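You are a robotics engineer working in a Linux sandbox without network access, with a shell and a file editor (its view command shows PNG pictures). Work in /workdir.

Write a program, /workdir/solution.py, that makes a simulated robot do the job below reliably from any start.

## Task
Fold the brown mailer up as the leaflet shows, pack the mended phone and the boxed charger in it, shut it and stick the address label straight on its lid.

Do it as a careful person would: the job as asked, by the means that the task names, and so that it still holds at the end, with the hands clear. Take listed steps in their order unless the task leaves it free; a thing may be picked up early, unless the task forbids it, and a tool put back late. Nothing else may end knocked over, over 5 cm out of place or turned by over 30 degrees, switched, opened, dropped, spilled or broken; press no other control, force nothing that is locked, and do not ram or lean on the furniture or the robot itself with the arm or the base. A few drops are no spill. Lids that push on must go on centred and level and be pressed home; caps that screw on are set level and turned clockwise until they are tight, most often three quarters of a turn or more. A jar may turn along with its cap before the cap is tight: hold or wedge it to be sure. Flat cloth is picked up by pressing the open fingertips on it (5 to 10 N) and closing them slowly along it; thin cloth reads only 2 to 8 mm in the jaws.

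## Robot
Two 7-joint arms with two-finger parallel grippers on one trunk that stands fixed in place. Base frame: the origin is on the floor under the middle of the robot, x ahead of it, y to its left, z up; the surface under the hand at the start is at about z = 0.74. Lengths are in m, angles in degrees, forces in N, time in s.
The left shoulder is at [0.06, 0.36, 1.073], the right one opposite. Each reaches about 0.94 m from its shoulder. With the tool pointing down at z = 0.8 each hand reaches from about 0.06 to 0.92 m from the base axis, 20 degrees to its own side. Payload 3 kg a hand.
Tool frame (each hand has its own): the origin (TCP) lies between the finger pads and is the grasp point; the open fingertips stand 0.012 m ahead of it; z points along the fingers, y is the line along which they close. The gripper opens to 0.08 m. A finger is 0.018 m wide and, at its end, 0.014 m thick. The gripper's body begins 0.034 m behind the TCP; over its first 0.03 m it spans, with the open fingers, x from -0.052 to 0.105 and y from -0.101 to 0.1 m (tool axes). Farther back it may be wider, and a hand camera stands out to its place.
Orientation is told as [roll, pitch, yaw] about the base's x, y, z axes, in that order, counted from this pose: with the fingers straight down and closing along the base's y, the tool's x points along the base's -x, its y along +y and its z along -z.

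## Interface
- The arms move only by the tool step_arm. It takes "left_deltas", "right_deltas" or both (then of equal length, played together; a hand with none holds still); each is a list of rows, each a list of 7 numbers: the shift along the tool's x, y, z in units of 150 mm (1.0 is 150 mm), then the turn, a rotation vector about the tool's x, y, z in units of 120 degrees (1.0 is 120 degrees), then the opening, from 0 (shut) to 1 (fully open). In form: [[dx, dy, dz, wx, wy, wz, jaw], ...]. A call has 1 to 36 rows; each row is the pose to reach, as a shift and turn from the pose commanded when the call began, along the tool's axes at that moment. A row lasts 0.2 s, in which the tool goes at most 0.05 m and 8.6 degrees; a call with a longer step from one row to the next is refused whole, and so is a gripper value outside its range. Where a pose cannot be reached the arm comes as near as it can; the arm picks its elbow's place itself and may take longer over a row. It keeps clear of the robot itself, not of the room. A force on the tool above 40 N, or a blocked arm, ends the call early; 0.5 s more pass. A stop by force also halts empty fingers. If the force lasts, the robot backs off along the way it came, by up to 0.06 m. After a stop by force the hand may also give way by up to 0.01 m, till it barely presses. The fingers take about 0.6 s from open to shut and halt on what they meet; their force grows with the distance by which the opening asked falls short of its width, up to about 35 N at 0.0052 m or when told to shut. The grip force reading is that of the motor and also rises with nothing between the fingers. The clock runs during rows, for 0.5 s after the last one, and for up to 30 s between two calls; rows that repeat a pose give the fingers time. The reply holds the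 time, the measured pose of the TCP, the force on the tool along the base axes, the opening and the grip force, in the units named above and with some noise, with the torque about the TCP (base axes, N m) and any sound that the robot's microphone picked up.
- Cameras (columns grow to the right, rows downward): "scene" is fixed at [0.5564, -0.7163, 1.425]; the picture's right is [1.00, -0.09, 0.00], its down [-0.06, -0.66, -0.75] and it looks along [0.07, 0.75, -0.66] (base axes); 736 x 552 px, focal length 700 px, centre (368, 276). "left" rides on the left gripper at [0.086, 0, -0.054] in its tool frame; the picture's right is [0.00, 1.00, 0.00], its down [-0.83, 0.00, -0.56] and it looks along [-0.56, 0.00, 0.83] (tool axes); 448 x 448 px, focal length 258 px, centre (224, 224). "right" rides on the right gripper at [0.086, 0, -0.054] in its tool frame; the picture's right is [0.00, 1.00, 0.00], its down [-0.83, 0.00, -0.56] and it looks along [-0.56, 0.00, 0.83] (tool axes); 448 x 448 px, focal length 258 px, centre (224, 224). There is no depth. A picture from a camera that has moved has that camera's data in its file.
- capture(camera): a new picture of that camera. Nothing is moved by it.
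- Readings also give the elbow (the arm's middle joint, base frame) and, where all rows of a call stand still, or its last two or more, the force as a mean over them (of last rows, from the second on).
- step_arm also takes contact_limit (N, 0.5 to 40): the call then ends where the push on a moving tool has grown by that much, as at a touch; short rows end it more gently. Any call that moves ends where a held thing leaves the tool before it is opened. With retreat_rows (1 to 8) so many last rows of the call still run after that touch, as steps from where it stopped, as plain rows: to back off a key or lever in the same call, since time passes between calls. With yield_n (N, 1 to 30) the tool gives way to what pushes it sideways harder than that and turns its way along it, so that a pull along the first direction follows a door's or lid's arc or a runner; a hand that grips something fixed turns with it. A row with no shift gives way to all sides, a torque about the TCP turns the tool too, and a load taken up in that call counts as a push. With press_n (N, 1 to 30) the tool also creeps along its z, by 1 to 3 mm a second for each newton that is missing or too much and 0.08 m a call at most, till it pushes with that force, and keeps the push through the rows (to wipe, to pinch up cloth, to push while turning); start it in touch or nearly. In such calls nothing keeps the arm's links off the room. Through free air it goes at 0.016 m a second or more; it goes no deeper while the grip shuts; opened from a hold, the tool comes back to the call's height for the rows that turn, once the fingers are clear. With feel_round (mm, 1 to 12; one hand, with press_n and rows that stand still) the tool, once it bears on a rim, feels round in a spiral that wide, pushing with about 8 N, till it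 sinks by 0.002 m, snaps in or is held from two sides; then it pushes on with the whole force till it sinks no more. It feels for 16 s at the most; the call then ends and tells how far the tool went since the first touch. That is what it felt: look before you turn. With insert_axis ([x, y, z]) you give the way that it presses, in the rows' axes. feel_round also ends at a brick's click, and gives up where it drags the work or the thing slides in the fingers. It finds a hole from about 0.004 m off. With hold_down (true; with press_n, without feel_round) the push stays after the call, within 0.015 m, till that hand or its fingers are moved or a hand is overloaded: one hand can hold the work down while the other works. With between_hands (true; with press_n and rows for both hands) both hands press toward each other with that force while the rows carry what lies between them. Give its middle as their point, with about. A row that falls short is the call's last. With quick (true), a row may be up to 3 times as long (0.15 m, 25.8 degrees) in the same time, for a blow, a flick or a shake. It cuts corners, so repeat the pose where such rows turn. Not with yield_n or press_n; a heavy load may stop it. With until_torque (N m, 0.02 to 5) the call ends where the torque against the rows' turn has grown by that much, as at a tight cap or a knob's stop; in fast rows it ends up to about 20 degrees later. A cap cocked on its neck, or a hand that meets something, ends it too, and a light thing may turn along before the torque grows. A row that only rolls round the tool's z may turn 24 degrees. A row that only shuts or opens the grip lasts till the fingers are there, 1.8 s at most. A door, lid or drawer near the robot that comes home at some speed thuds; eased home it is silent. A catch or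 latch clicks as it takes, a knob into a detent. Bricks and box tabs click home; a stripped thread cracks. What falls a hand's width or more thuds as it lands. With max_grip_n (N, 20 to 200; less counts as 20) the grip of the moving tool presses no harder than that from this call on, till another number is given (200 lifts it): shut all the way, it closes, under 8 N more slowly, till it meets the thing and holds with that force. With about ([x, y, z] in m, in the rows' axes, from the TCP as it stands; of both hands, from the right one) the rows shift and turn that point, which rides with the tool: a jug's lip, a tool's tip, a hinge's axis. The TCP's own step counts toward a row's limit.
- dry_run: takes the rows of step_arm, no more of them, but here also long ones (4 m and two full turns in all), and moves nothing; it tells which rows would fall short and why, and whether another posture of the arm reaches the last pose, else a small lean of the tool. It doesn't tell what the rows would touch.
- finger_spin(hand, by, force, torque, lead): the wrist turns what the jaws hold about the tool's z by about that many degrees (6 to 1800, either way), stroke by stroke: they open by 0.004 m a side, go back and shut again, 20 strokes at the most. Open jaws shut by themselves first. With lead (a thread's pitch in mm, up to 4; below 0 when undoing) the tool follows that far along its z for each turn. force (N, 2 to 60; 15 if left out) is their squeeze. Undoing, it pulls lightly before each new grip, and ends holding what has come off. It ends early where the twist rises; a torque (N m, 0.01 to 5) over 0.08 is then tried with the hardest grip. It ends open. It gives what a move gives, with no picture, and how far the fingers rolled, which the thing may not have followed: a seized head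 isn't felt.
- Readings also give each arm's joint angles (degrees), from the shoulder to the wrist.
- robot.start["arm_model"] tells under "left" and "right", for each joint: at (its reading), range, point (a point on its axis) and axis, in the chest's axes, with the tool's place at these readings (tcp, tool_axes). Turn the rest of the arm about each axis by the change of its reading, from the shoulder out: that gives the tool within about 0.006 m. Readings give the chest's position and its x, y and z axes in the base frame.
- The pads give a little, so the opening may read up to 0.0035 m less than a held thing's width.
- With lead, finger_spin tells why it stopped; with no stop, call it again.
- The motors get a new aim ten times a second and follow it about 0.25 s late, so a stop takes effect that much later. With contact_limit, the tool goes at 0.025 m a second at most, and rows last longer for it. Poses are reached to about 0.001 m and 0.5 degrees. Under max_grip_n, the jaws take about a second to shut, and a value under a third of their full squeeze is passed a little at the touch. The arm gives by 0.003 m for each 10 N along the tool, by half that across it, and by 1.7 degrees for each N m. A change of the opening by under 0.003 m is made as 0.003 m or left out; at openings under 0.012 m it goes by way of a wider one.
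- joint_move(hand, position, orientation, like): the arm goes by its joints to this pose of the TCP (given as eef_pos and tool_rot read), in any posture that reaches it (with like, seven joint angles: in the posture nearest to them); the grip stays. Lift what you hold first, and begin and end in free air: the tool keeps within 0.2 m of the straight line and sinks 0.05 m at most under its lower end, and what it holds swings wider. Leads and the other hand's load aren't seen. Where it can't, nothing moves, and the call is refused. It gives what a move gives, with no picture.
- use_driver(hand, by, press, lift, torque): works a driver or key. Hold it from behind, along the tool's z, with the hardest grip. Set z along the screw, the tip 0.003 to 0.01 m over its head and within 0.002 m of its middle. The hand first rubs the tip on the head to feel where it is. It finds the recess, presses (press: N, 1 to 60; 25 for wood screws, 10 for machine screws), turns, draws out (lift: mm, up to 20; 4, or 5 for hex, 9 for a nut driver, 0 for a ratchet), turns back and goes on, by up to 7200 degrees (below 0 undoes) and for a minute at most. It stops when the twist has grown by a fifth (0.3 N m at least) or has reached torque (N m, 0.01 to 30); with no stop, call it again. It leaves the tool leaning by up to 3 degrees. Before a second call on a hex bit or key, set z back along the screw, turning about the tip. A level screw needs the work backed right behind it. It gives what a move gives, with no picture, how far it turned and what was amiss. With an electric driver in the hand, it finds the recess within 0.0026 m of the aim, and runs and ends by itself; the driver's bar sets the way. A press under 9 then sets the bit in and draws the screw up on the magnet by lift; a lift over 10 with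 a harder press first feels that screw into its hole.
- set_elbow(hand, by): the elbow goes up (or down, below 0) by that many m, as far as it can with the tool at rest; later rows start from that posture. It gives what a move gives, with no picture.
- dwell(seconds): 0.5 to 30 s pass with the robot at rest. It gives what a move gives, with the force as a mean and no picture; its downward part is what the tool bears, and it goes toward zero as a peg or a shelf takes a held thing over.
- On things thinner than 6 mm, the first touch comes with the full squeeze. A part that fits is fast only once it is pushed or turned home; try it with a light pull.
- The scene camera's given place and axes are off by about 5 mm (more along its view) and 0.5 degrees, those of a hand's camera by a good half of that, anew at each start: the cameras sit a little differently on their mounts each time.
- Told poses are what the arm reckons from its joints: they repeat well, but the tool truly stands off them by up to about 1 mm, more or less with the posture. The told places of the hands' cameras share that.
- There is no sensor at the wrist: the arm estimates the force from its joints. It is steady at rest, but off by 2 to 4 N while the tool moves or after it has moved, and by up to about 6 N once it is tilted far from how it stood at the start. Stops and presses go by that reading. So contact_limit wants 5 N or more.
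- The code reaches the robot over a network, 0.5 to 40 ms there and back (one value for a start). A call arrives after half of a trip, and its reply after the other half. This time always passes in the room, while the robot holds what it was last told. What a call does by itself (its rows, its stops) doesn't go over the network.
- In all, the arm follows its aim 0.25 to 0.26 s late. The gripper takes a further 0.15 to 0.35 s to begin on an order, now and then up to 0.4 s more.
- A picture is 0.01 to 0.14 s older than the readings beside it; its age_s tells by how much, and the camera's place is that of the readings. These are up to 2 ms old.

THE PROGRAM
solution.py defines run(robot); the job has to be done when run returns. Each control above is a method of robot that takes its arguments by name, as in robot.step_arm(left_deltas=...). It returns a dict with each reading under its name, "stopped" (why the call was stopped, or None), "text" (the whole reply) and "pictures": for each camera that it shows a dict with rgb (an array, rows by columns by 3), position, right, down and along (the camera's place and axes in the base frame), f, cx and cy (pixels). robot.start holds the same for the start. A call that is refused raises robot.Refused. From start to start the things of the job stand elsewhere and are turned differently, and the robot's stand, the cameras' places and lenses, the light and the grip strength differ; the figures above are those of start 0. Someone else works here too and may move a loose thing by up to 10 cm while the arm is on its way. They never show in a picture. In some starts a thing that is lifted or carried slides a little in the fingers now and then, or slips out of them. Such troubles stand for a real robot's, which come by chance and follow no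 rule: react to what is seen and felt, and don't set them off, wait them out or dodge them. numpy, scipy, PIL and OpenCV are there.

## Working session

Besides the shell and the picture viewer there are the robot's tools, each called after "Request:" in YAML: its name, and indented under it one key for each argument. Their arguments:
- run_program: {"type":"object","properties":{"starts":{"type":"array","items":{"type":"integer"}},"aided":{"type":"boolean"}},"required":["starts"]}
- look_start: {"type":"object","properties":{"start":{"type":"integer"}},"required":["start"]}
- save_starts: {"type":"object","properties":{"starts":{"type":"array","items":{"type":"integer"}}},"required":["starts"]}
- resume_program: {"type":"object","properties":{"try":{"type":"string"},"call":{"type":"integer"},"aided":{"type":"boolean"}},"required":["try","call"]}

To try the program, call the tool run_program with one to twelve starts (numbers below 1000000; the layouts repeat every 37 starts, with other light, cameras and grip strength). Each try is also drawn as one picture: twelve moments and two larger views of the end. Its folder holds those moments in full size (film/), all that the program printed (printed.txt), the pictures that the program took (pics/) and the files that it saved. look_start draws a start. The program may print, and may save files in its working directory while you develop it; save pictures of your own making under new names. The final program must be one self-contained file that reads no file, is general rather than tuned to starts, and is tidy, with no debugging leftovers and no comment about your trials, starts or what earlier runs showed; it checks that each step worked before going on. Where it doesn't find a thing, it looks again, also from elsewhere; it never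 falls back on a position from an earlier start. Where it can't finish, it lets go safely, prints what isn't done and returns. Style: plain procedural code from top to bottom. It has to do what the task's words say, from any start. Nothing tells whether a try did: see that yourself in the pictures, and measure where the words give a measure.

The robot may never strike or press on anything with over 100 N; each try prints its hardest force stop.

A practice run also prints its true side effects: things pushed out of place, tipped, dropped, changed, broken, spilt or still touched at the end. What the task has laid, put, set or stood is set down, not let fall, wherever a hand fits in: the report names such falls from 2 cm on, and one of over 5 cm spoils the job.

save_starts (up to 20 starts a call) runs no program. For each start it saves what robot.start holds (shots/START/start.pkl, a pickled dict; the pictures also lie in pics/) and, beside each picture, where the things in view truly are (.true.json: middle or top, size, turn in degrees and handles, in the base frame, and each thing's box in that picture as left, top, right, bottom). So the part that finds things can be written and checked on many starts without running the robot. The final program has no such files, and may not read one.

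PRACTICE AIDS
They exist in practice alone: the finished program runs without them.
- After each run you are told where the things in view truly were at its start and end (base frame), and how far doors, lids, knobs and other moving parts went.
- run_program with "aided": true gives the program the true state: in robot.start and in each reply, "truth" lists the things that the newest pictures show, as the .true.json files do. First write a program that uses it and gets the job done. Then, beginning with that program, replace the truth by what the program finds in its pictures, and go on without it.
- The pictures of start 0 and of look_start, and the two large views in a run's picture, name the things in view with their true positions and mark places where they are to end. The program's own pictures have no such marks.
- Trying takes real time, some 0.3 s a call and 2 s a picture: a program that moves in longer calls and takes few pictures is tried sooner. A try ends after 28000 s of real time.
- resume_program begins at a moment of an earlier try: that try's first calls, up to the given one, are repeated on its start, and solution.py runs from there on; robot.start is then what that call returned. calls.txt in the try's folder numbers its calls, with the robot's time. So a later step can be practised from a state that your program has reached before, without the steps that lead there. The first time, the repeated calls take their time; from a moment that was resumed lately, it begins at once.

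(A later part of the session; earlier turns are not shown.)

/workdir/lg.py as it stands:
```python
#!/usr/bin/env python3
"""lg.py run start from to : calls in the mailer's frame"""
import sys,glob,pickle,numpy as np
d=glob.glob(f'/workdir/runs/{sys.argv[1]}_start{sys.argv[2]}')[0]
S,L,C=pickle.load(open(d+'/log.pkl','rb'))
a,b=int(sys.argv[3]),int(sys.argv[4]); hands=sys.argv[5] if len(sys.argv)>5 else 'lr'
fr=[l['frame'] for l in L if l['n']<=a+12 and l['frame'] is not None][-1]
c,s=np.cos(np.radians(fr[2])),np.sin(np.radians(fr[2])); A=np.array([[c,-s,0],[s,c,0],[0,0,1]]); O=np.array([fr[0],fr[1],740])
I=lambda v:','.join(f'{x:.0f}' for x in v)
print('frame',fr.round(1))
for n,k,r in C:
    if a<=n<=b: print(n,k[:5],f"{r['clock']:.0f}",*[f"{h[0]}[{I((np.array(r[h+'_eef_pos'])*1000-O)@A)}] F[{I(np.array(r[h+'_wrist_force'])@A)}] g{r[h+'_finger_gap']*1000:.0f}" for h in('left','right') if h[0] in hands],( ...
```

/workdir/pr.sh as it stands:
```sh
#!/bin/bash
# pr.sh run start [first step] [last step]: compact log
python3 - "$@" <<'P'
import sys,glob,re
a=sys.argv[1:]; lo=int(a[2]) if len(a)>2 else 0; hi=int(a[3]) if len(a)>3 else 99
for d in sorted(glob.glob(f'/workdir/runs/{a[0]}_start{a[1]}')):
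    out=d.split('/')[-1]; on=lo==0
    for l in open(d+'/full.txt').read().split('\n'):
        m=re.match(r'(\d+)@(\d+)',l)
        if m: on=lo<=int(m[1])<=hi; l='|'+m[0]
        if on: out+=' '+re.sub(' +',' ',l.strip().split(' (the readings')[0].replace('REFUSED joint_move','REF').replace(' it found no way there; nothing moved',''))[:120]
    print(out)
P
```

Request:
run_program:
  starts: [2,7,11,19]
  aided: true

```text
start 2: the program ran to its end; ended at 889 s after 524 calls; force stops 0; side effects: parcel charger is still touched; picture: runs/060_start2/film.png
truly, at the start (base frame, m): brown mailer middle [0.515, -0.114, 0.741], turned -87.0 degrees; mended phone middle [0.464, 0.164, 0.748], turned -140.0 degrees; brown mailer inside top [0.519, -0.114, 0.743], turned -87.0 degrees; boxed charger middle [0.675, 0.098, 0.749], turned -34.0 degrees; address label middle [0.684, -0.37, 0.815], turned -94.0 degrees; brown mailer right inner wall middle [0.524, -0.298, 0.741], turned to -0.0 degrees (shut 90.0, open 0.0); brown mailer right wall top middle [0.522, -0.266, 0.741], turned to -0.0 degrees (shut 90.0, open 0.0); brown mailer right outer wall middle [0.521, -0.234, 0.741], turned to -0.0 degrees (shut 90.0, open 0.0); label feeder middle [0.729, -0.374, 0.777], turned -94.0 degrees; brown mailer right back ear middle [0.599, -0.22, 0.741], turned to 0.0 degrees (shut 90.0, open 0.0); keypad middle [0.615, 0.37, 0.756], turned -90.0 degrees; brown mailer right front ear middle [0.441, -0.228, 0.741], turned to -0.0 degrees (shut 90.0, open 0.0); brown mailer right lid wing middle [0.68, -0.207, 0.741], turned to 0.0 degrees (shut 90.0, open 0.0); brown mailer left lid wing middle [0.67, -0.006, 0.741], turned to 0.0 degrees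 (shut 90.0, open 0.0); brown mailer left inner wall middle [0.507, 0.07, 0.741], turned to -0.0 degrees (shut 90.0, open 0.0); brown mailer left back ear middle [0.589, -0.001, 0.741], turned to 0.0 degrees (shut 90.0, open 0.0)
truly, at the end (base frame, m): brown mailer middle [0.5, -0.017, 0.741], turned -89.0 degrees; mended phone middle [0.544, 0.271, 0.748], turned -120.0 degrees; brown mailer inside top [0.504, -0.017, 0.743], turned -89.0 degrees; boxed charger middle [0.488, 0.198, 0.779], turned 90.0 degrees; address label middle [0.684, -0.37, 0.815], turned -94.0 degrees; brown mailer left outer wall middle [0.499, 0.074, 0.771], turned to 89.5 degrees (shut 90.0, open 0.0); brown mailer left wall top middle [0.499, 0.071, 0.8], turned to 88.4 degrees (shut 90.0, open 0.0); brown mailer left inner wall middle [0.499, 0.067, 0.772], turned to 90.8 degrees (shut 90.0, open 0.0); brown mailer left lid wing middle [0.583, 0.061, 0.843], turned to 94.8 degrees (shut 90.0, open 0.0); keypad middle [0.615, 0.37, 0.756], turned -90.0 degrees; brown mailer front wall middle [0.448, -0.018, 0.77], turned to 89.6 degrees (shut 90.0, open 0.0); brown mailer back wall middle [0.551, -0.017, 0.771], turned to 90.3 degrees (shut 90.0, open 0.0); parts rest middle [0.56, 0.415, 0.746], turned -90.0 degrees; brown mailer lid middle [0.594, -0.016, 0.824], turned to -60.8 degrees (shut 90.0, open 0.0); main board middle [0.48, 0.465, 0.754], turned -90.0 degrees; brown mailer tuck flap middle [0.633, -0.016, 0.874], turned to 70.3 degrees (shut 90.0, open 0.0)
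truly, parts that move: brown mailer right inner wall turns from 90 (shut) to 0 (open) degrees: -0 at the start, -0 to 155 on the way, 90.3 at the end; brown mailer right wall top turns from 90 (shut) to 0 (open) degrees: -0 at the start, -0 to 91.6 on the way, 88.9 at the end; brown mailer right outer wall turns from 90 (shut) to 0 (open) degrees: -0 at the start, -0.3 to 90.5 on the way, 89.5 at the end; brown mailer right back ear turns from 90 (shut) to 0 (open) degrees: 0 at the start, 0 to 172 on the way, 89.4 at the end; brown mailer right front ear turns from 90 (shut) to 0 (open) degrees: -0 at the start, -78.8 to 172 on the way, 89.4 at the end; brown mailer right lid wing turns from 90 (shut) to 0 (open) degrees: 0 at the start, -3.2 to 172 on the way, 95.9 at the end; brown mailer left lid wing turns from 90 (shut) to 0 (open) degrees: 0 at the start, 0 to 172 on the way, 94.8 at the end; brown mailer left inner wall turns from 90 (shut) to 0 (open) degrees: -0 at the start, -0 to 154.7 on the way, 90.8 at the end
[9@221] Could not raise the back wall: back wall rests at 38 degrees
[19@500] Could not pack the charger: the charger has slid in the fingers
[19@521] Could not pack the charger: the charger has slid in the fingers
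[19@522]    T lowa=90 lwto=88 lfea=89 liwa=91 lwi=95 fwa=90 bwa=90 li=-61 tu=70
[19@524] Not done: pack the charger
[19@524] real 857 s

start 7: the program ran to its end; ended at 579 s after 346 calls; force stops 0; side effects: parcel left back ear is still touched; picture: runs/060_start7/film.png
truly, at the start (base frame, m): brown mailer middle [0.705, 0.112, 0.741], turned 114.0 degrees; mended phone middle [0.573, 0.376, 0.748], turned 95.0 degrees; brown mailer inside top [0.701, 0.111, 0.743], turned 114.0 degrees; boxed charger middle [0.523, 0.278, 0.749], turned 163.0 degrees; address label middle [0.763, -0.244, 0.815], turned -61.0 degrees; brown mailer left lid wing middle [0.6, -0.044, 0.741], turned to 0.0 degrees (shut 90.0, open 0.0); brown mailer left back ear middle [0.677, -0.02, 0.741], turned to 0.0 degrees (shut 90.0, open 0.0); brown mailer tuck flap middle [0.49, 0.017, 0.741], turned to -0.0 degrees (shut 90.0, open 0.0); brown mailer lid middle [0.559, 0.048, 0.741], turned to -0.0 degrees (shut 90.0, open 0.0); brown mailer back wall middle [0.631, 0.08, 0.741], turned to -0.0 degrees (shut 90.0, open 0.0); label feeder middle [0.803, -0.222, 0.777], turned -61.0 degrees; brown mailer left wall top middle [0.767, -0.027, 0.741], turned to -0.0 degrees (shut 90.0, open 0.0); brown mailer left inner wall middle [0.779, -0.056, 0.741], turned to -0.0 degrees (shut 90.0, open 0.0); brown mailer left outer wall middle [0.753, 0.003, 0.741], turned to -0.0 degrees (shut 90.0, open 0.0); display module middle [0.56, 0.47, 0.754], turned 90.0 degrees; earpiece middle [0.635, 0.47, 0.754], turned -90.0 degrees
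truly, at the end (base frame, m): brown mailer middle [0.598, 0.093, 0.747], turned -90.0 degrees; mended phone middle [0.573, 0.376, 0.748], turned 95.0 degrees; brown mailer inside top [0.602, 0.093, 0.748], turned -90.0 degrees; boxed charger middle [0.683, 0.37, 0.749], turned 160.0 degrees; address label middle [0.763, -0.244, 0.815], turned -61.0 degrees; brown mailer left back ear middle [0.659, 0.188, 0.775], turned to 70.8 degrees (shut 90.0, open 0.0); brown mailer left lid wing middle [0.738, 0.194, 0.803], turned to 1.1 degrees (shut 90.0, open 0.0); brown mailer left outer wall middle [0.597, 0.213, 0.747], turned to 0.0 degrees (shut 90.0, open 0.0); brown mailer left wall top middle [0.597, 0.245, 0.747], turned to 0.8 degrees (shut 90.0, open 0.0); brown mailer left inner wall middle [0.597, 0.277, 0.748], turned to -0.0 degrees (shut 90.0, open 0.0); brown mailer left front ear middle [0.571, 0.179, 0.778], turned to 93.5 degrees (shut 90.0, open 0.0); brown mailer back wall middle [0.673, 0.094, 0.758], turned to 40.5 degrees (shut 90.0, open 0.0); brown mailer lid middle [0.738, 0.094, 0.802], turned to -0.1 degrees (shut 90.0, open 0.0); brown mailer front wall middle [0.549, 0.093, 0.781], turned to 88.4 degrees (shut 90.0, open 0.0); brown mailer tuck flap middle [0.801, 0.094, 0.845], turned to 0.0 degrees (shut 90.0, open 0.0); brown mailer right back ear middle [0.66, 0.005, 0.776], turned to 88.0 degrees (shut 90.0, open 0.0)
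truly, parts that move: brown mailer left lid wing turns from 90 (shut) to 0 (open) degrees: 0 at the start, 0 to 1.4 on the way, 1.1 at the end; brown mailer left back ear turns from 90 (shut) to 0 (open) degrees: 0 at the start, 0 to 172 on the way, 70.8 at the end; brown mailer tuck flap turns from 90 (shut) to 0 (open) degrees: -0 at the start, -0 to 0.1 on the way, 0 at the end; brown mailer lid turns from 90 (shut) to 0 (open) degrees: -0 at the start, -0.1 to 0.1 on the way, -0.1 at the end; brown mailer back wall turns from 90 (shut) to 0 (open) degrees: -0 at the start, -0.1 to 41.7 on the way, 40.5 at the end; brown mailer left wall top turns from 90 (shut) to 0 (open) degrees: -0 at the start, -0 to 0.8 on the way, 0.8 at the end; brown mailer left inner wall turns from 90 (shut) to 0 (open) degrees: -0 at the start, -0 to -0 on the way, -0 at the end; brown mailer left outer wall turns from 90 (shut) to 0 (open) degrees: -0 at the start, -0.1 to 0.1 on the way, 0 at the end
[9@221] Could not raise the back wall: back wall rests at 36 degrees
[9@247] Could not raise the back wall: back wall rests at 41 degrees
[12@343] Could not lock the right side: the hand met nothing
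[12@344]    T lbea=71 lfea=94 bwa=40 fwa=88 rbea=88
[12@346] Not done: lock the right side
[12@346] real 524 s

start 11: the program ran to its end; ended at 492 s after 280 calls; force stops 0; side effects: none; picture: runs/060_start11/film.png
truly, at the start (base frame, m): brown mailer middle [0.641, -0.198, 0.741], turned -113.0 degrees; mended phone middle [0.615, 0.157, 0.748], turned 120.0 degrees; brown mailer inside top [0.644, -0.199, 0.743], turned -113.0 degrees; boxed charger middle [0.805, 0.063, 0.749], turned -88.0 degrees; address label middle [0.761, -0.457, 0.815], turned -76.0 degrees; brown mailer right inner wall middle [0.568, -0.367, 0.741], turned to -0.0 degrees (shut 90.0, open 0.0); brown mailer right wall top middle [0.581, -0.338, 0.741], turned to -0.0 degrees (shut 90.0, open 0.0); brown mailer right outer wall middle [0.593, -0.308, 0.741], turned to -0.0 degrees (shut 90.0, open 0.0); brown mailer right front ear middle [0.525, -0.268, 0.741], turned to -0.0 degrees (shut 90.0, open 0.0); brown mailer right back ear middle [0.67, -0.33, 0.741], turned to 0.0 degrees (shut 90.0, open 0.0); brown mailer front wall middle [0.567, -0.166, 0.741], turned to 0.0 degrees (shut 90.0, open 0.0); brown mailer right lid wing middle [0.748, -0.353, 0.741], turned to 0.0 degrees (shut 90.0, open 0.0); brown mailer left front ear middle [0.611, -0.065, 0.741], turned to -0.0 degrees (shut 90.0, open 0.0); brown mailer back wall middle [0.715, -0.229, 0.741], turned to -0.0 degrees (shut 90.0, open 0.0); label feeder middle [0.804, -0.446, 0.777], turned -76.0 degrees; display module middle [0.61, 0.27, 0.754], turned 90.0 degrees
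truly, at the end (base frame, m): brown mailer middle [0.652, -0.029, 0.741], turned -88.0 degrees; mended phone middle [0.535, 0.191, 0.748], turned 0.0 degrees; brown mailer inside top [0.656, -0.028, 0.743], turned -88.0 degrees; boxed charger middle [0.794, 0.177, 0.749], turned -160.0 degrees; address label middle [0.761, -0.457, 0.815], turned -76.0 degrees; brown mailer left lid wing middle [0.782, 0.077, 0.812], turned to 0.9 degrees (shut 90.0, open 0.0); brown mailer left front ear middle [0.618, 0.056, 0.771], turned to 93.5 degrees (shut 90.0, open 0.0); brown mailer right front ear middle [0.624, -0.115, 0.771], turned to 95.6 degrees (shut 90.0, open 0.0); brown mailer left back ear middle [0.707, 0.062, 0.776], turned to 88.0 degrees (shut 90.0, open 0.0); brown mailer right lid wing middle [0.79, -0.124, 0.812], turned to 0.7 degrees (shut 90.0, open 0.0); brown mailer right back ear middle [0.714, -0.12, 0.776], turned to 75.1 degrees (shut 90.0, open 0.0); brown mailer left wall top middle [0.647, 0.124, 0.742], turned to 0.8 degrees (shut 90.0, open 0.0); brown mailer left outer wall middle [0.648, 0.091, 0.742], turned to 0.0 degrees (shut 90.0, open 0.0); brown mailer right wall top middle [0.658, -0.181, 0.742], turned to 0.6 degrees (shut 90.0, open 0.0); brown mailer right outer wall middle [0.657, -0.149, 0.742], turned to 0.0 degrees (shut 90.0, open 0.0); brown mailer left inner wall middle [0.646, 0.155, 0.742], turned to -0.0 degrees (shut 90.0, open 0.0)
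truly, parts that move: brown mailer right inner wall turns from 90 (shut) to 0 (open) degrees: -0 at the start, -0 to -0 on the way, -0 at the end; brown mailer right wall top turns from 90 (shut) to 0 (open) degrees: -0 at the start, -0 to 0.8 on the way, 0.6 at the end; brown mailer right outer wall turns from 90 (shut) to 0 (open) degrees: -0 at the start, -0.1 to 0.1 on the way, 0 at the end; brown mailer right front ear turns from 90 (shut) to 0 (open) degrees: -0 at the start, -78.8 to 172 on the way, 95.6 at the end; brown mailer right back ear turns from 90 (shut) to 0 (open) degrees: 0 at the start, 0 to 172 on the way, 75.1 at the end; brown mailer front wall turns from 90 (shut) to 0 (open) degrees: 0 at the start, 0 to 163.7 on the way, 84.9 at the end; brown mailer right lid wing turns from 90 (shut) to 0 (open) degrees: 0 at the start, 0 to 0.8 on the way, 0.7 at the end; brown mailer left front ear turns from 90 (shut) to 0 (open) degrees: -0 at the start, -78.8 to 172 on the way, 93.5 at the end
[0@20]   NOT FOUND charger [805.  63. -88.] 0.42
[9@225] Could not raise the back wall: back wall rests at 32 degrees
[9@251] Could not raise the back wall: back wall rests at 38 degrees
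[9@277] Could not raise the back wall: back wall rests at 40 degrees
[9@278]    T lfea=94 rfea=96 lbea=88 rbea=75
[9@280] Not done: raise the back wall
[9@280] real 455 s

start 19: the program ran to its end; ended at 434 s after 263 calls; force stops 0; side effects: none; picture: runs/060_start19/film.png
truly, at the start (base frame, m): brown mailer middle [0.419, -0.113, 0.741], turned -98.0 degrees; mended phone middle [0.437, 0.142, 0.748], turned -76.0 degrees; brown mailer inside top [0.423, -0.114, 0.743], turned -98.0 degrees; boxed charger middle [0.646, 0.107, 0.749], turned 30.0 degrees; address label middle [0.384, -0.476, 0.815], turned -97.0 degrees; brown mailer right inner wall middle [0.394, -0.296, 0.741], turned to -0.0 degrees (shut 90.0, open 0.0); label feeder middle [0.429, -0.482, 0.777], turned -97.0 degrees; brown mailer right wall top middle [0.398, -0.264, 0.741], turned to -0.0 degrees (shut 90.0, open 0.0); brown mailer right back ear middle [0.482, -0.233, 0.741], turned to 0.0 degrees (shut 90.0, open 0.0); brown mailer right outer wall middle [0.402, -0.232, 0.741], turned to -0.0 degrees (shut 90.0, open 0.0); brown mailer right lid wing middle [0.563, -0.235, 0.741], turned to 0.0 degrees (shut 90.0, open 0.0); brown mailer right front ear middle [0.325, -0.212, 0.741], turned to -0.0 degrees (shut 90.0, open 0.0); brown mailer back wall middle [0.499, -0.124, 0.741], turned to -0.0 degrees (shut 90.0, open 0.0); brown mailer lid middle [0.577, -0.135, 0.741], turned to -0.0 degrees (shut 90.0, open 0.0); brown mailer left inner wall middle [0.443, 0.069, 0.741], turned to 0.0 degrees (shut 90.0, open 0.0); brown mailer left back ear middle [0.512, -0.015, 0.741], turned to 0.0 degrees (shut 90.0, open 0.0)
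truly, at the end (base frame, m): brown mailer middle [0.504, -0.107, 0.742], turned -79.0 degrees; mended phone middle [0.437, 0.174, 0.748], turned -80.0 degrees; brown mailer inside top [0.508, -0.106, 0.743], turned -79.0 degrees; boxed charger middle [0.646, 0.107, 0.749], turned 30.0 degrees; address label middle [0.384, -0.476, 0.815], turned -97.0 degrees; brown mailer left lid wing middle [0.616, 0.018, 0.812], turned to 1.2 degrees (shut 90.0, open 0.0); brown mailer right front ear middle [0.49, -0.197, 0.771], turned to 95.8 degrees (shut 90.0, open 0.0); brown mailer left back ear middle [0.544, -0.009, 0.776], turned to 87.5 degrees (shut 90.0, open 0.0); brown mailer left front ear middle [0.456, -0.029, 0.771], turned to 93.9 degrees (shut 90.0, open 0.0); brown mailer right back ear middle [0.58, -0.187, 0.776], turned to 76.4 degrees (shut 90.0, open 0.0); brown mailer right lid wing middle [0.655, -0.179, 0.812], turned to 0.8 degrees (shut 90.0, open 0.0); brown mailer tuck flap middle [0.692, -0.069, 0.86], turned to 0.0 degrees (shut 90.0, open 0.0); brown mailer lid middle [0.636, -0.081, 0.811], turned to -0.0 degrees (shut 90.0, open 0.0); brown mailer left wall top middle [0.474, 0.042, 0.742], turned to 1.1 degrees (shut 90.0, open 0.0); brown mailer front wall middle [0.451, -0.118, 0.77], turned to 83.9 degrees (shut 90.0, open 0.0); brown mailer left outer wall middle [0.481, 0.01, 0.742], turned to -0.0 degrees (shut 90.0, open 0.0)
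truly, parts that move: brown mailer right inner wall turns from 90 (shut) to 0 (open) degrees: -0 at the start, -0 to -0 on the way, -0 at the end; brown mailer right wall top turns from 90 (shut) to 0 (open) degrees: -0 at the start, -0 to 0.7 on the way, 0.5 at the end; brown mailer right back ear turns from 90 (shut) to 0 (open) degrees: 0 at the start, 0 to 172 on the way, 76.4 at the end; brown mailer right outer wall turns from 90 (shut) to 0 (open) degrees: -0 at the start, -0.1 to 0.2 on the way, 0 at the end; brown mailer right lid wing turns from 90 (shut) to 0 (open) degrees: 0 at the start, 0 to 1 on the way, 0.8 at the end; brown mailer right front ear turns from 90 (shut) to 0 (open) degrees: -0 at the start, -78.8 to 172 on the way, 95.8 at the end; brown mailer back wall turns from 90 (shut) to 0 (open) degrees: -0 at the start, -0.2 to 56.3 on the way, 40.3 at the end; brown mailer lid turns from 90 (shut) to 0 (open) degrees: -0 at the start, -0 to 0.3 on the way, -0 at the end
[9@208] Could not raise the back wall: back wall rests at 37 degrees
[9@234] Could not raise the back wall: back wall rests at 40 degrees
[9@260] Could not raise the back wall: back wall rests at 40 degrees
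[9@261]    T rfea=96 lbea=88 lfea=94 rbea=76 fwa=84
[9@263] Not done: raise the back wall
[9@263] real 420 s
```

```bash
cd /workdir && ./pr.sh 060 '*' 9 9; ./lg.py 060 19 186 198; ./lg.py 060 7 200 210; ./pr.sh 060 2 10 30; ls runs/060_start7/film runs/060_start19/film
```

```text
060_start11 |9@205 v rbea=75(90) Could not raise the back wall: back wall rests at 32 degrees v rbea=75(90) c bwa=32 v ERR[-0.4 -1.5 -0.3] rbea=74(90) Could not raise the back wall: back wall rests at 38 degrees v ERR[-0.9 -1.7 -0.3] rbea=74(90) c bwa=38 v rbea=75(90) Could not raise the back wall: back wall rests at 40 degrees T lfea=94 rfea=96 lbea=88 rbea=75 Not done: raise the back wall, fold the right inner wall, raise the right outer wall, lock the right side, fold the left real 455 s
060_start19 |9@188 c ERR[ 0.8 2.4 -0.5] v ERR[0.5 1.6 0.1] rbea=76(90) Could not raise the back wall: back wall rests at 37 degrees v rbea=76(90) c ERR[0.7 1.8 0.1] bwa=36 rbea=76(90) v ERR[0.6 1.5 0.3] rbea=77(90) Could not raise the back wall: back wall rests at 40 degrees v ERR[0.7 2. 0.3] rbea=77(90) c ERR[0.7 2.6 0.2] rbea=77(90) v rbea=76(89) Could not raise the back wall: back wall rests at 40 degrees T rfea=96 lbea=88 lfea=94 rbea=76 fwa=84 Not done: raise the back wall, fold the right inner wall, raise the right outer wall, lock the right side, fold the left real 420 s
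060_start2 |9@201 v rbea=74(89) Could not raise the back wall: back wall rests at 38 degrees v rbea=74(89) c bwa=38 rbea=74(89) v rbea=74(89)
060_start7 |9@201 c ERR[-0.8 1.6 0.1] v ERR[-0.8 1.4 0.4] lbea=74(91) Could not raise the back wall: back wall rests at 36 degrees v ERR[-1. 1.5 0.4] lbea=74(91) c ERR[0.4 2. 0.8] bwa=36 lbea=74(91) v lbea=75(91) Could not raise the back wall: back wall rests at 41 degrees v lbea=75(91) c bwa=41 lbea=75(91) v ERR[-1.3 1.5 -0.4] lbea=74(91)
frame [ 498.8 -109.3  278.6]
186 step_ 310 l[-144,8,292] F[1,-0,1] g80 r[131,-33,292] F[0,1,-0] g80 
189 joint 312 l[-136,0,160] F[1,1,2] g80 r[131,-33,292] F[0,0,0] g80 
190 step_ 314 l[-135,-1,23] F[0,0,1] g72 r[131,-33,292] F[-1,-0,0] g80 
191 step_ 317 l[-135,-0,18] F[0,1,1] g72 r[131,-33,292] F[-1,-0,0] g80 stopped in row 10 (left hand):
192 step_ 318 l[-135,-0,17] F[-4,-0,23] g72 r[132,-33,292] F[-1,-0,0] g80 
194 joint 321 l[-135,-0,17] F[-4,-1,23] g72 r[100,85,160] F[0,1,0] g80 
195 step_ 323 l[-135,-0,17] F[-4,-0,23] g72 r[98,85,44] F[-1,0,1] g40 
196 step_ 325 l[-135,-0,17] F[-4,-0,23] g72 r[99,85,44] F[2,-0,1] g2 
197 step_ 333 l[-135,-1,17] F[-3,-1,23] g72 r[99,10,44] F[8,2,15] g3 
198 step_ 335 l[-135,-0,17] F[-3,-1,22] g72 r[98,40,54] F[2,-5,-3] g3 
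frame [593.8  88.8 271. ]
202 joint 340 l[-138,-9,291] F[0,-0,0] g80 r[136,-0,160] F[-0,-1,-1] g80 
203 step_ 343 l[-138,-9,291] F[0,-0,-0] g80 r[136,0,24] F[-0,-1,-1] g72 
204 step_ 346 l[-138,-9,291] F[0,-1,-0] g80 r[137,0,18] F[0,-1,-1] g72 stopped in row 12 (right hand)
205 step_ 347 l[-138,-10,292] F[0,-1,-0] g80 r[137,0,17] F[4,-6,21] g72 
207 joint 349 l[-99,85,160] F[-1,-0,0] g80 r[137,0,17] F[3,-7,22] g72 
208 step_ 351 l[-99,85,45] F[-2,1,-0] g40 r[137,0,17] F[4,-7,23] g72 
209 step_ 353 l[-100,85,46] F[-1,1,1] g2 r[136,0,17] F[4,-6,23] g72 
210 step_ 360 l[-99,11,42] F[-2,0,10] g4 r[135,1,17] F[2,-5,22] g72 
060_start2 |10@247 c rbea=74(89) v rbea=74(89) rwto=12 riwa=92 |11@274 c rbea=74(89) v rbea=88 rowa=47 |12@299 c bwa=93 @334 heard: click v rowa=90 rwto=90 |13@343 c fwa=89 v liwa=91 |14@369 c ERR[ 0.1 -1.6 0.6] bwa=89 v lwto=12 |15@393 c ERR[ 0.9 -1.8 0.5] @411 heard: click v lowa=90 lwto=90 |16@420 v lfea=89 lwi=95 |17@445 v rwi=96 |18@470 v tu=70 |19@490 find ch 0.69 v slid -13.0 (array([ 0.8, -0.4, 14.9]), 0) Could not pack the charger: the charger has slid in the fingers v li=-61 find ch 0.70 v slid -13.0 (array([ 0.9, -0.1, 15.4]), 0) Could not pack the charger: the charger has slid in the fingers T lowa=90 lwto=88 lfea=89 liwa=91 lwi=95 fwa=90 bwa=90 li=-61 tu=70 Not done: pack the charger, pack the phone, stand the lid up, shut the lid, stick the label on, press the label down real 857 s
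runs/060_start19/film:
00_0s.png
01_25s.png
02_58s.png
03_89s.png
04_114s.png
05_136s.png
06_171s.png
07_202s.png
08_255s.png
09_319s.png
10_376s.png
11_434s.png

runs/060_start7/film:
00_0s.png
01_24s.png
02_62s.png
03_97s.png
04_123s.png
05_160s.png
06_199s.png
07_250s.png
08_312s.png
09_407s.png
10_503s.png
11_579s.png
```

```bash
cd /workdir && for d in 055_start2 056_start2 057_start2 057_start7 057_start0; do echo "== $d"; grep -A7 "raise the back wall" runs/$d/printed.txt | cut -c1-170 | head -12; done; sed -n 108,124p dev/fold.py | cut -c1-220;  ./lg.py 060 7 334 343
```

```text
== 055_start2
9@191 raise the back wall
  v lbea=83
10@211 fold the right inner wall
  c bwa=45
  v rwto=12 riwa=92
11@237 raise the right outer wall
  v rowa=47
12@261 lock the right side
== 056_start2
== 057_start2
9@191 raise the back wall
10@211 fold the right inner wall
  c bwa=43
  v rwto=12 riwa=92
11@237 raise the right outer wall
  v rowa=47
12@261 lock the right side
  c bwa=93
== 057_start7
Not done: fold the front wall, fold the right front ear, fold the left front ear, raise the back wall, fold the right inner wall, raise the right outer wall, lock the rig
real 298 s
== 057_start0
Not done: make room, fold the first back ear, slide the mailer to its place, fold the second back ear, lift the front wall, fold the front wall, fold the right front ear,
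real 77 s

def on_back_ear(angle, press=0):
    """Left hand's pose with its inner fingertip on the slanted edge of the left back ear."""
    out, up = 37 - .56 * press, 45.6 - .83 * press
    point = (87.5, 51.5 + up * cos(angle) - out * sin(angle), 1.5 + up * sin(angle) + out * cos(angle))
    return at(LEFT, point, -90, (np.interp(angle, (0, 90), (12, 28)), -90), (9, 46.5), 80)


def push_back_wall_upright(angle, last=95):
    down = list(map(float, aim[LEFT][1].T @ vec(0, 0, -1)))
    rise = aim[LEFT][0][2] - on_back_ear(angle)[0][2]
    go(LEFT, *[raised(on_back_ear(a), rise) for a in np.linspace(angle, last, 16)], press_n=15, insert_axis=down)
    state('90')
    hold_down(LEFT, 18)
    state('held')


frame [597.   94.5 270.2]
334 step_ 561 l[-122,0,17] F[-2,-5,21] g72 r[53,-53,49] F[-0,-2,-1] g3 
335 step_ 562 l[-122,0,17] F[-2,-4,22] g72 r[52,-52,49] F[-0,-1,-1] g40 
336 step_ 563 l[-122,0,17] F[-2,-4,21] g72 r[52,-53,99] F[-0,0,-3] g40 
337 step_ 564 l[-122,0,17] F[-2,-4,22] g72 r[52,-53,160] F[-1,-1,-2] g40 
338 joint 566 l[-122,0,17] F[-1,-3,20] g72 r[139,-13,291] F[0,0,-2] g40 
339 step_ 567 l[-122,0,17] F[-1,-4,21] g72 r[138,-13,293] F[-0,0,-1] g80 
340 step_ 568 l[-122,-1,151] F[1,1,-2] g72 r[138,-13,292] F[-0,1,-1] g80 
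341 joint 572 l[-134,69,160] F[-0,-1,0] g72 r[138,-13,292] F[0,0,-2] g80 
342 step_ 574 l[-134,68,83] F[2,0,-0] g80 r[138,-13,292] F[1,-0,-2] g80 
343 step_ 579 l[-133,69,58] F[-0,1,0] g80 r[138,-13,292] F[1,-0,-2] g80 
```

```bash
cd /workdir && ls && wc -l src/*.py
```

```text
__pycache__
dev
ed.py
lg.py
mk.py
mk.sh
mont.py
pics
pr.sh
runs
shots
solution.py
src
start0
view
  123 src/a_base.py
  129 src/b_motion.py
  163 src/c_vision.py
  245 src/d_find.py
  206 src/e_look.py
  274 src/f_fold.py
  187 src/g_lid.py
   68 src/h_run.py
 1395 total
src/ complete draft written. ./mk.py "dict(last=5,trace='kink',show='fwa')" [run step] builds with overlay dev/over.py (resume: prints call number); ./mk.py final = clean build.
ctx8: run 057: flow works to stand_lid_up. Runs are parallel (15 min). New: back wall by grip, wings squeezed flat (rest 93), one-hand close with lean-40 pin. ./pr.sh run start lo hi ; ./lg.py run start from to; vt.run_views/restore
ctx9: fixes 1-8 of summary in; go() single hand; unsure set; pinch (label pose in fingers), lies_in_box, label_on_lid written (to be checked on pictures)
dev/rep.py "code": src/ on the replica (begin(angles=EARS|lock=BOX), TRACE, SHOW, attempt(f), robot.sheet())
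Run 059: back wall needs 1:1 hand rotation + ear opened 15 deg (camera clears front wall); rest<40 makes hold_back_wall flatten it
```

```bash
cd /workdir && cat src/a_base.py src/b_motion.py
```

```text
"""Fold the mailer, pack the phone and the charger, shut the lid and stick the label on it.

Lengths are in mm and angles in degrees. The mailer's frame has its origin on the table under the
middle of the base, X along the base to the right, Y towards the lid and Z up.
"""
import itertools
import re

import cv2
import numpy as np
from scipy.spatial.transform import Rotation

LEFT, RIGHT = -1, 1
NAME = {LEFT: 'left', RIGHT: 'right'}
DOWN = np.diag([-1., 1., -1.])
STAY = (None, None, None)
TABLE = 740.

robot = None
reading = {}    # the newest readings
aim = {}        # hand: place, rotation and opening that it was last told
mount = {}      # hand: shift and turn by which its camera sits off the told place
frame = {}      # origin and axes of the mailer
bend = {}       # panel: angle at its crease
locked = set()  # panels that can no longer move
unsure = set()  # panels that have been handled since they were last measured
places_of = {}  # name of a thing: its pose where it was last seen
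room = {}       # the free space on the table, and the pose in which the mailer is folded
pinch = {}      # how the label sits in the fingers


class Trouble(Exception):
    """A step did not work."""


# ---------------------------------------------------------------- geometry

def vec(*values):
    return np.array(values, float)


def sin(degrees):
    return np.sin(np.radians(degrees))


def cos(degrees):
    return np.cos(np.radians(degrees))


def wrap(degrees, period=360):
    return (degrees + period / 2) % period - period / 2


def turn(axis, degrees):
    return cv2.Rodrigues(vec(*axis) * np.radians(degrees))[0]


def spin(degrees):
    return turn((0, 0, 1), degrees)


def block(*spans):
    return vec(*itertools.product(*spans))


def patch(xs, ys, z=0, step=12):
    """Points spread over a level rectangle."""
    return block(*[np.linspace(*span, 2 + int(abs(span[1] - span[0]) / step)) for span in (xs, ys)], [z])


def border(width, length, z=0, step=12):
    points = patch((-width / 2, width / 2), (-length / 2, length / 2), z, step)
    return points[(abs(points[:, 0]) == width / 2) | (abs(points[:, 1]) == length / 2)]


def placed(points, pose):
    """Points of a thing in the base frame, the thing standing on the table at (x, y, yaw)."""
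    return np.asarray(points, float) @ spin(pose[2]).T + vec(pose[0], pose[1], TABLE)


def set_frame(pose):
    frame.update(pose=vec(*pose), origin=vec(pose[0], pose[1], TABLE), axes=spin(pose[2]))


def world(point):
    return frame['origin'] + frame['axes'] @ np.asarray(point, float)


def local(point):
    return (point - frame['origin']) @ frame['axes']


def both_halves(half):
    return half + [(-x, y) for x, y in half[::-1]]


# panel: the panel that it hangs on, and its outline, which ends with the crease
PANELS = {'base': (None, both_halves([(-91, 51.5), (-91, -51.5)])),
          'front wall': ('base', both_halves([(-87.5, -51.5), (-87.5, -109.5)])),
          'back wall': ('base', both_halves([(87.5, 51.5), (87.5, 109.4)])),
          'lid': ('back wall', both_halves([(79.5, 109.4), (79.5, 209.1)])),
          'tuck': ('lid', both_halves([(74.5, 209.1), (74.5, 239), (68.6, 253), (54.5, 259)]))}
for half in NAME:
    for panel, parent, outline in (
            ('front ear', 'front wall', [(87.5, -107), (110, -106), (135, -90), (135, -54), (87.5, -54)]),
            ('back ear', 'back wall', [(87.5, 54), (135, 54), (135, 90), (110, 106), (87.5, 107)]),
            ('outer wall', 'base', [(91, -52), (149, -52), (149, 52), (91, 52)]),
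            ('wall top', ('outer wall', half), [(149, -48), (155.6, -48), (155.6, 48), (149, 48)]),
            ('inner wall', ('wall top', half), [(155.6, -48), (211.5, -45.5), (211.5, 45.5), (155.6, 48)]),
            ('wing', 'lid', [(79.5, 111), (100, 120), (117, 138), (128, 153), (128, 183), (79.5, 202)])):
        PANELS[panel, half] = parent, [(half * x, y) for x, y in outline[::half]]


def mailer_solids(angles):
    """Corners of each panel, 3 mm thick, in the mailer's frame."""
    motions, solids = {None: (np.eye(3), np.zeros(3))}, []
    for panel, (parent, outline) in PANELS.items():
        rotation, shift = motions[parent]
        pivot, axis = vec(*outline[0], 1.5), vec(*outline[0], 0) - vec(*outline[-1], 0)
        fold = turn(axis / np.linalg.norm(axis), angles.get(panel, 0))
        rotation, shift = motions[panel] = rotation @ fold, shift + rotation @ (pivot - fold @ pivot)
        solids.append(vec(*[(x, y, z) for z in (0, 3) for x, y in outline]) @ rotation.T + shift)
    return solids


# ---------------------------------------------------------------- moving the hands

def measured(hand):
    rotation = Rotation.from_euler('xyz', reading[NAME[hand] + '_tool_rot'], degrees=True).as_matrix() @ DOWN
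    return vec(*reading[NAME[hand] + '_eef_pos']) * 1000, rotation


def gap(hand):
    return reading[NAME[hand] + '_finger_gap'] * 1000


def check(condition, complaint):
    if not condition:
        raise Trouble(complaint)


def rows_along(hand, way, step, swing):
    """Poses from the present aim through the waypoints (place, rotation, opening; None keeps one)."""
    place, rotation, opening = aim[hand]
    rows = []
    for point in way:
        to, to_rotation, opening = [old if new is None else new for old, new in zip((place, rotation, opening), point)]
        axis = Rotation.from_matrix(rotation.T @ to_rotation).as_rotvec(degrees=True)
        count = max(1, int(np.ceil(max(np.linalg.norm(to - place) / step, np.linalg.norm(axis) / swing) - 1e-6)))
        rows += [(place + share * (to - place), rotation @ turn(axis, share), opening) for share in np.arange(1, count + 1) / count]
        place, rotation = to, to_rotation
    return rows


def go(hand, *way, step=40., swing=8., **options):
    """Move a hand through waypoints. Tells whether a touch that was asked for ended the move."""
    rows, pressing = rows_along(hand, way, step, swing), 'press_n' in options
    while rows:
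        place, rotation, _ = aim[hand]
        batch, rows = rows[:36], rows[36:]
        deltas = [np.r_[rotation.T @ (to - place) / 150, Rotation.from_matrix(rotation.T @ to_rotation).as_rotvec(degrees=True) / 120,
                        np.clip(opening / 80, 0, 1)].tolist() for to, to_rotation, opening in batch]
        reading.update(robot.step_arm(**{NAME[hand] + '_deltas': deltas}, **options))
        stopped = reading['stopped'] or ('a pose is out of reach' if 'out of reach' in reading['text'] else '')
        aim[hand] = (*measured(hand), batch[-1][2]) if stopped or pressing else batch[-1]
        released = re.search(r'row (\d+).*held thing left', stopped)
        if released and (pressing or aim[hand][2] > 0):
            rows = [] if pressing else rows_along(hand, batch[int(released[1]) - 1:] + rows, step, swing)
        elif stopped:
            check('as much as was asked' in stopped, stopped)
            return True
    return False


def at(side, point, camera, lean=(0, 0), finger=(0, 0), opening=0, back=0):
    """Hand pose that puts a point of the fingertips at a point of the mailer's frame.

    All is told for the right side and mirrored for the left. camera: bearing of the hand's camera;
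    lean: how far the wrist leans from upright, and its bearing; finger: the tip's point (tool x, y);
    back: how far the hand is drawn back along its fingers.
    """
    mirror = np.diag([side, 1., 1.])
    rotation = turn((-sin(lean[1]), cos(lean[1]), 0), lean[0]) @ spin(camera - 180) @ DOWN
    place = vec(*point) - rotation @ vec(*finger, 12 + back)
    return world(mirror @ place), frame['axes'] @ mirror @ rotation @ np.diag([1., side, 1.]), opening


def raised(pose, by):
    return pose[0] + vec(0, 0, by), pose[1], pose[2]


def jaws(hand, opening):
    go(hand, (None, None, opening), STAY)


def let_go(hand, opening=40):
    jaws(hand, opening)
    go(hand, raised(aim[hand], 50))


def touch_down(hand, depth, limit=6):
    """Lower the hand slowly till it meets something, and tell how far it went."""
    start = aim[hand][0][2]
    check(go(hand, raised(aim[hand], -depth), step=1., contact_limit=limit), 'the hand met nothing')
    return start - aim[hand][0][2]


def downward(hand):
    return (aim[hand][1].T @ vec(0, 0, -1)).tolist()


def hold_down(hand, newtons):
    go(hand, *[STAY] * 5, press_n=newtons, hold_down=True, insert_axis=downward(hand))


def outward(hand, bearing):
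    """A bearing of the base frame as a hand sees it: 0 is to its own side, -90 is towards the robot."""
    return wrap(hand * bearing + 90)


def cross(hand, place, rotation):
    """Swing the arm to a pose in free air, its elbow out and away from the other arm. Tells whether it could."""
    camera = outward(hand, np.degrees(np.arctan2(rotation[1, 0], rotation[0, 0])))
    posture = [-70, 55, 75, 140, -80, 60, float(np.clip(-35 - camera, -200, 110))]
    angles = Rotation.from_matrix(rotation @ DOWN).as_euler('xyz', degrees=True)
    try:
        reading.update(robot.joint_move(hand=NAME[hand], position=(place / 1000).tolist(), orientation=angles.tolist(), like=posture))
    except robot.Refused:
        return False
    aim[hand] = (*measured(hand), aim[hand][2])
    check(not reading['stopped'], reading['stopped'])
    return True


def rise(hand, height):
    if aim[hand][0][2] < TABLE + height - 15:
        go(hand, raised(aim[hand], TABLE + height - aim[hand][0][2]))
        aim[hand] = (*measured(hand), aim[hand][2])


def innermost_first():
    return sorted(NAME, key=lambda hand: -hand * aim[hand][0][1])


def travel(hand, pose, height=160):
    """Rise, cross over at a safe height above the table, and sink to the pose."""
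    rise(hand, height)
    drop = max(0, TABLE + height - pose[0][2])
    above = raised(pose, drop)
    if cross(hand, *above[:2]) and not drop and abs(aim[hand][2] - pose[2]) < 1:
        return
    go(hand, above, STAY, *[raised(pose, by) for by in (30, 16, 7, 2) if by < drop], pose)
```

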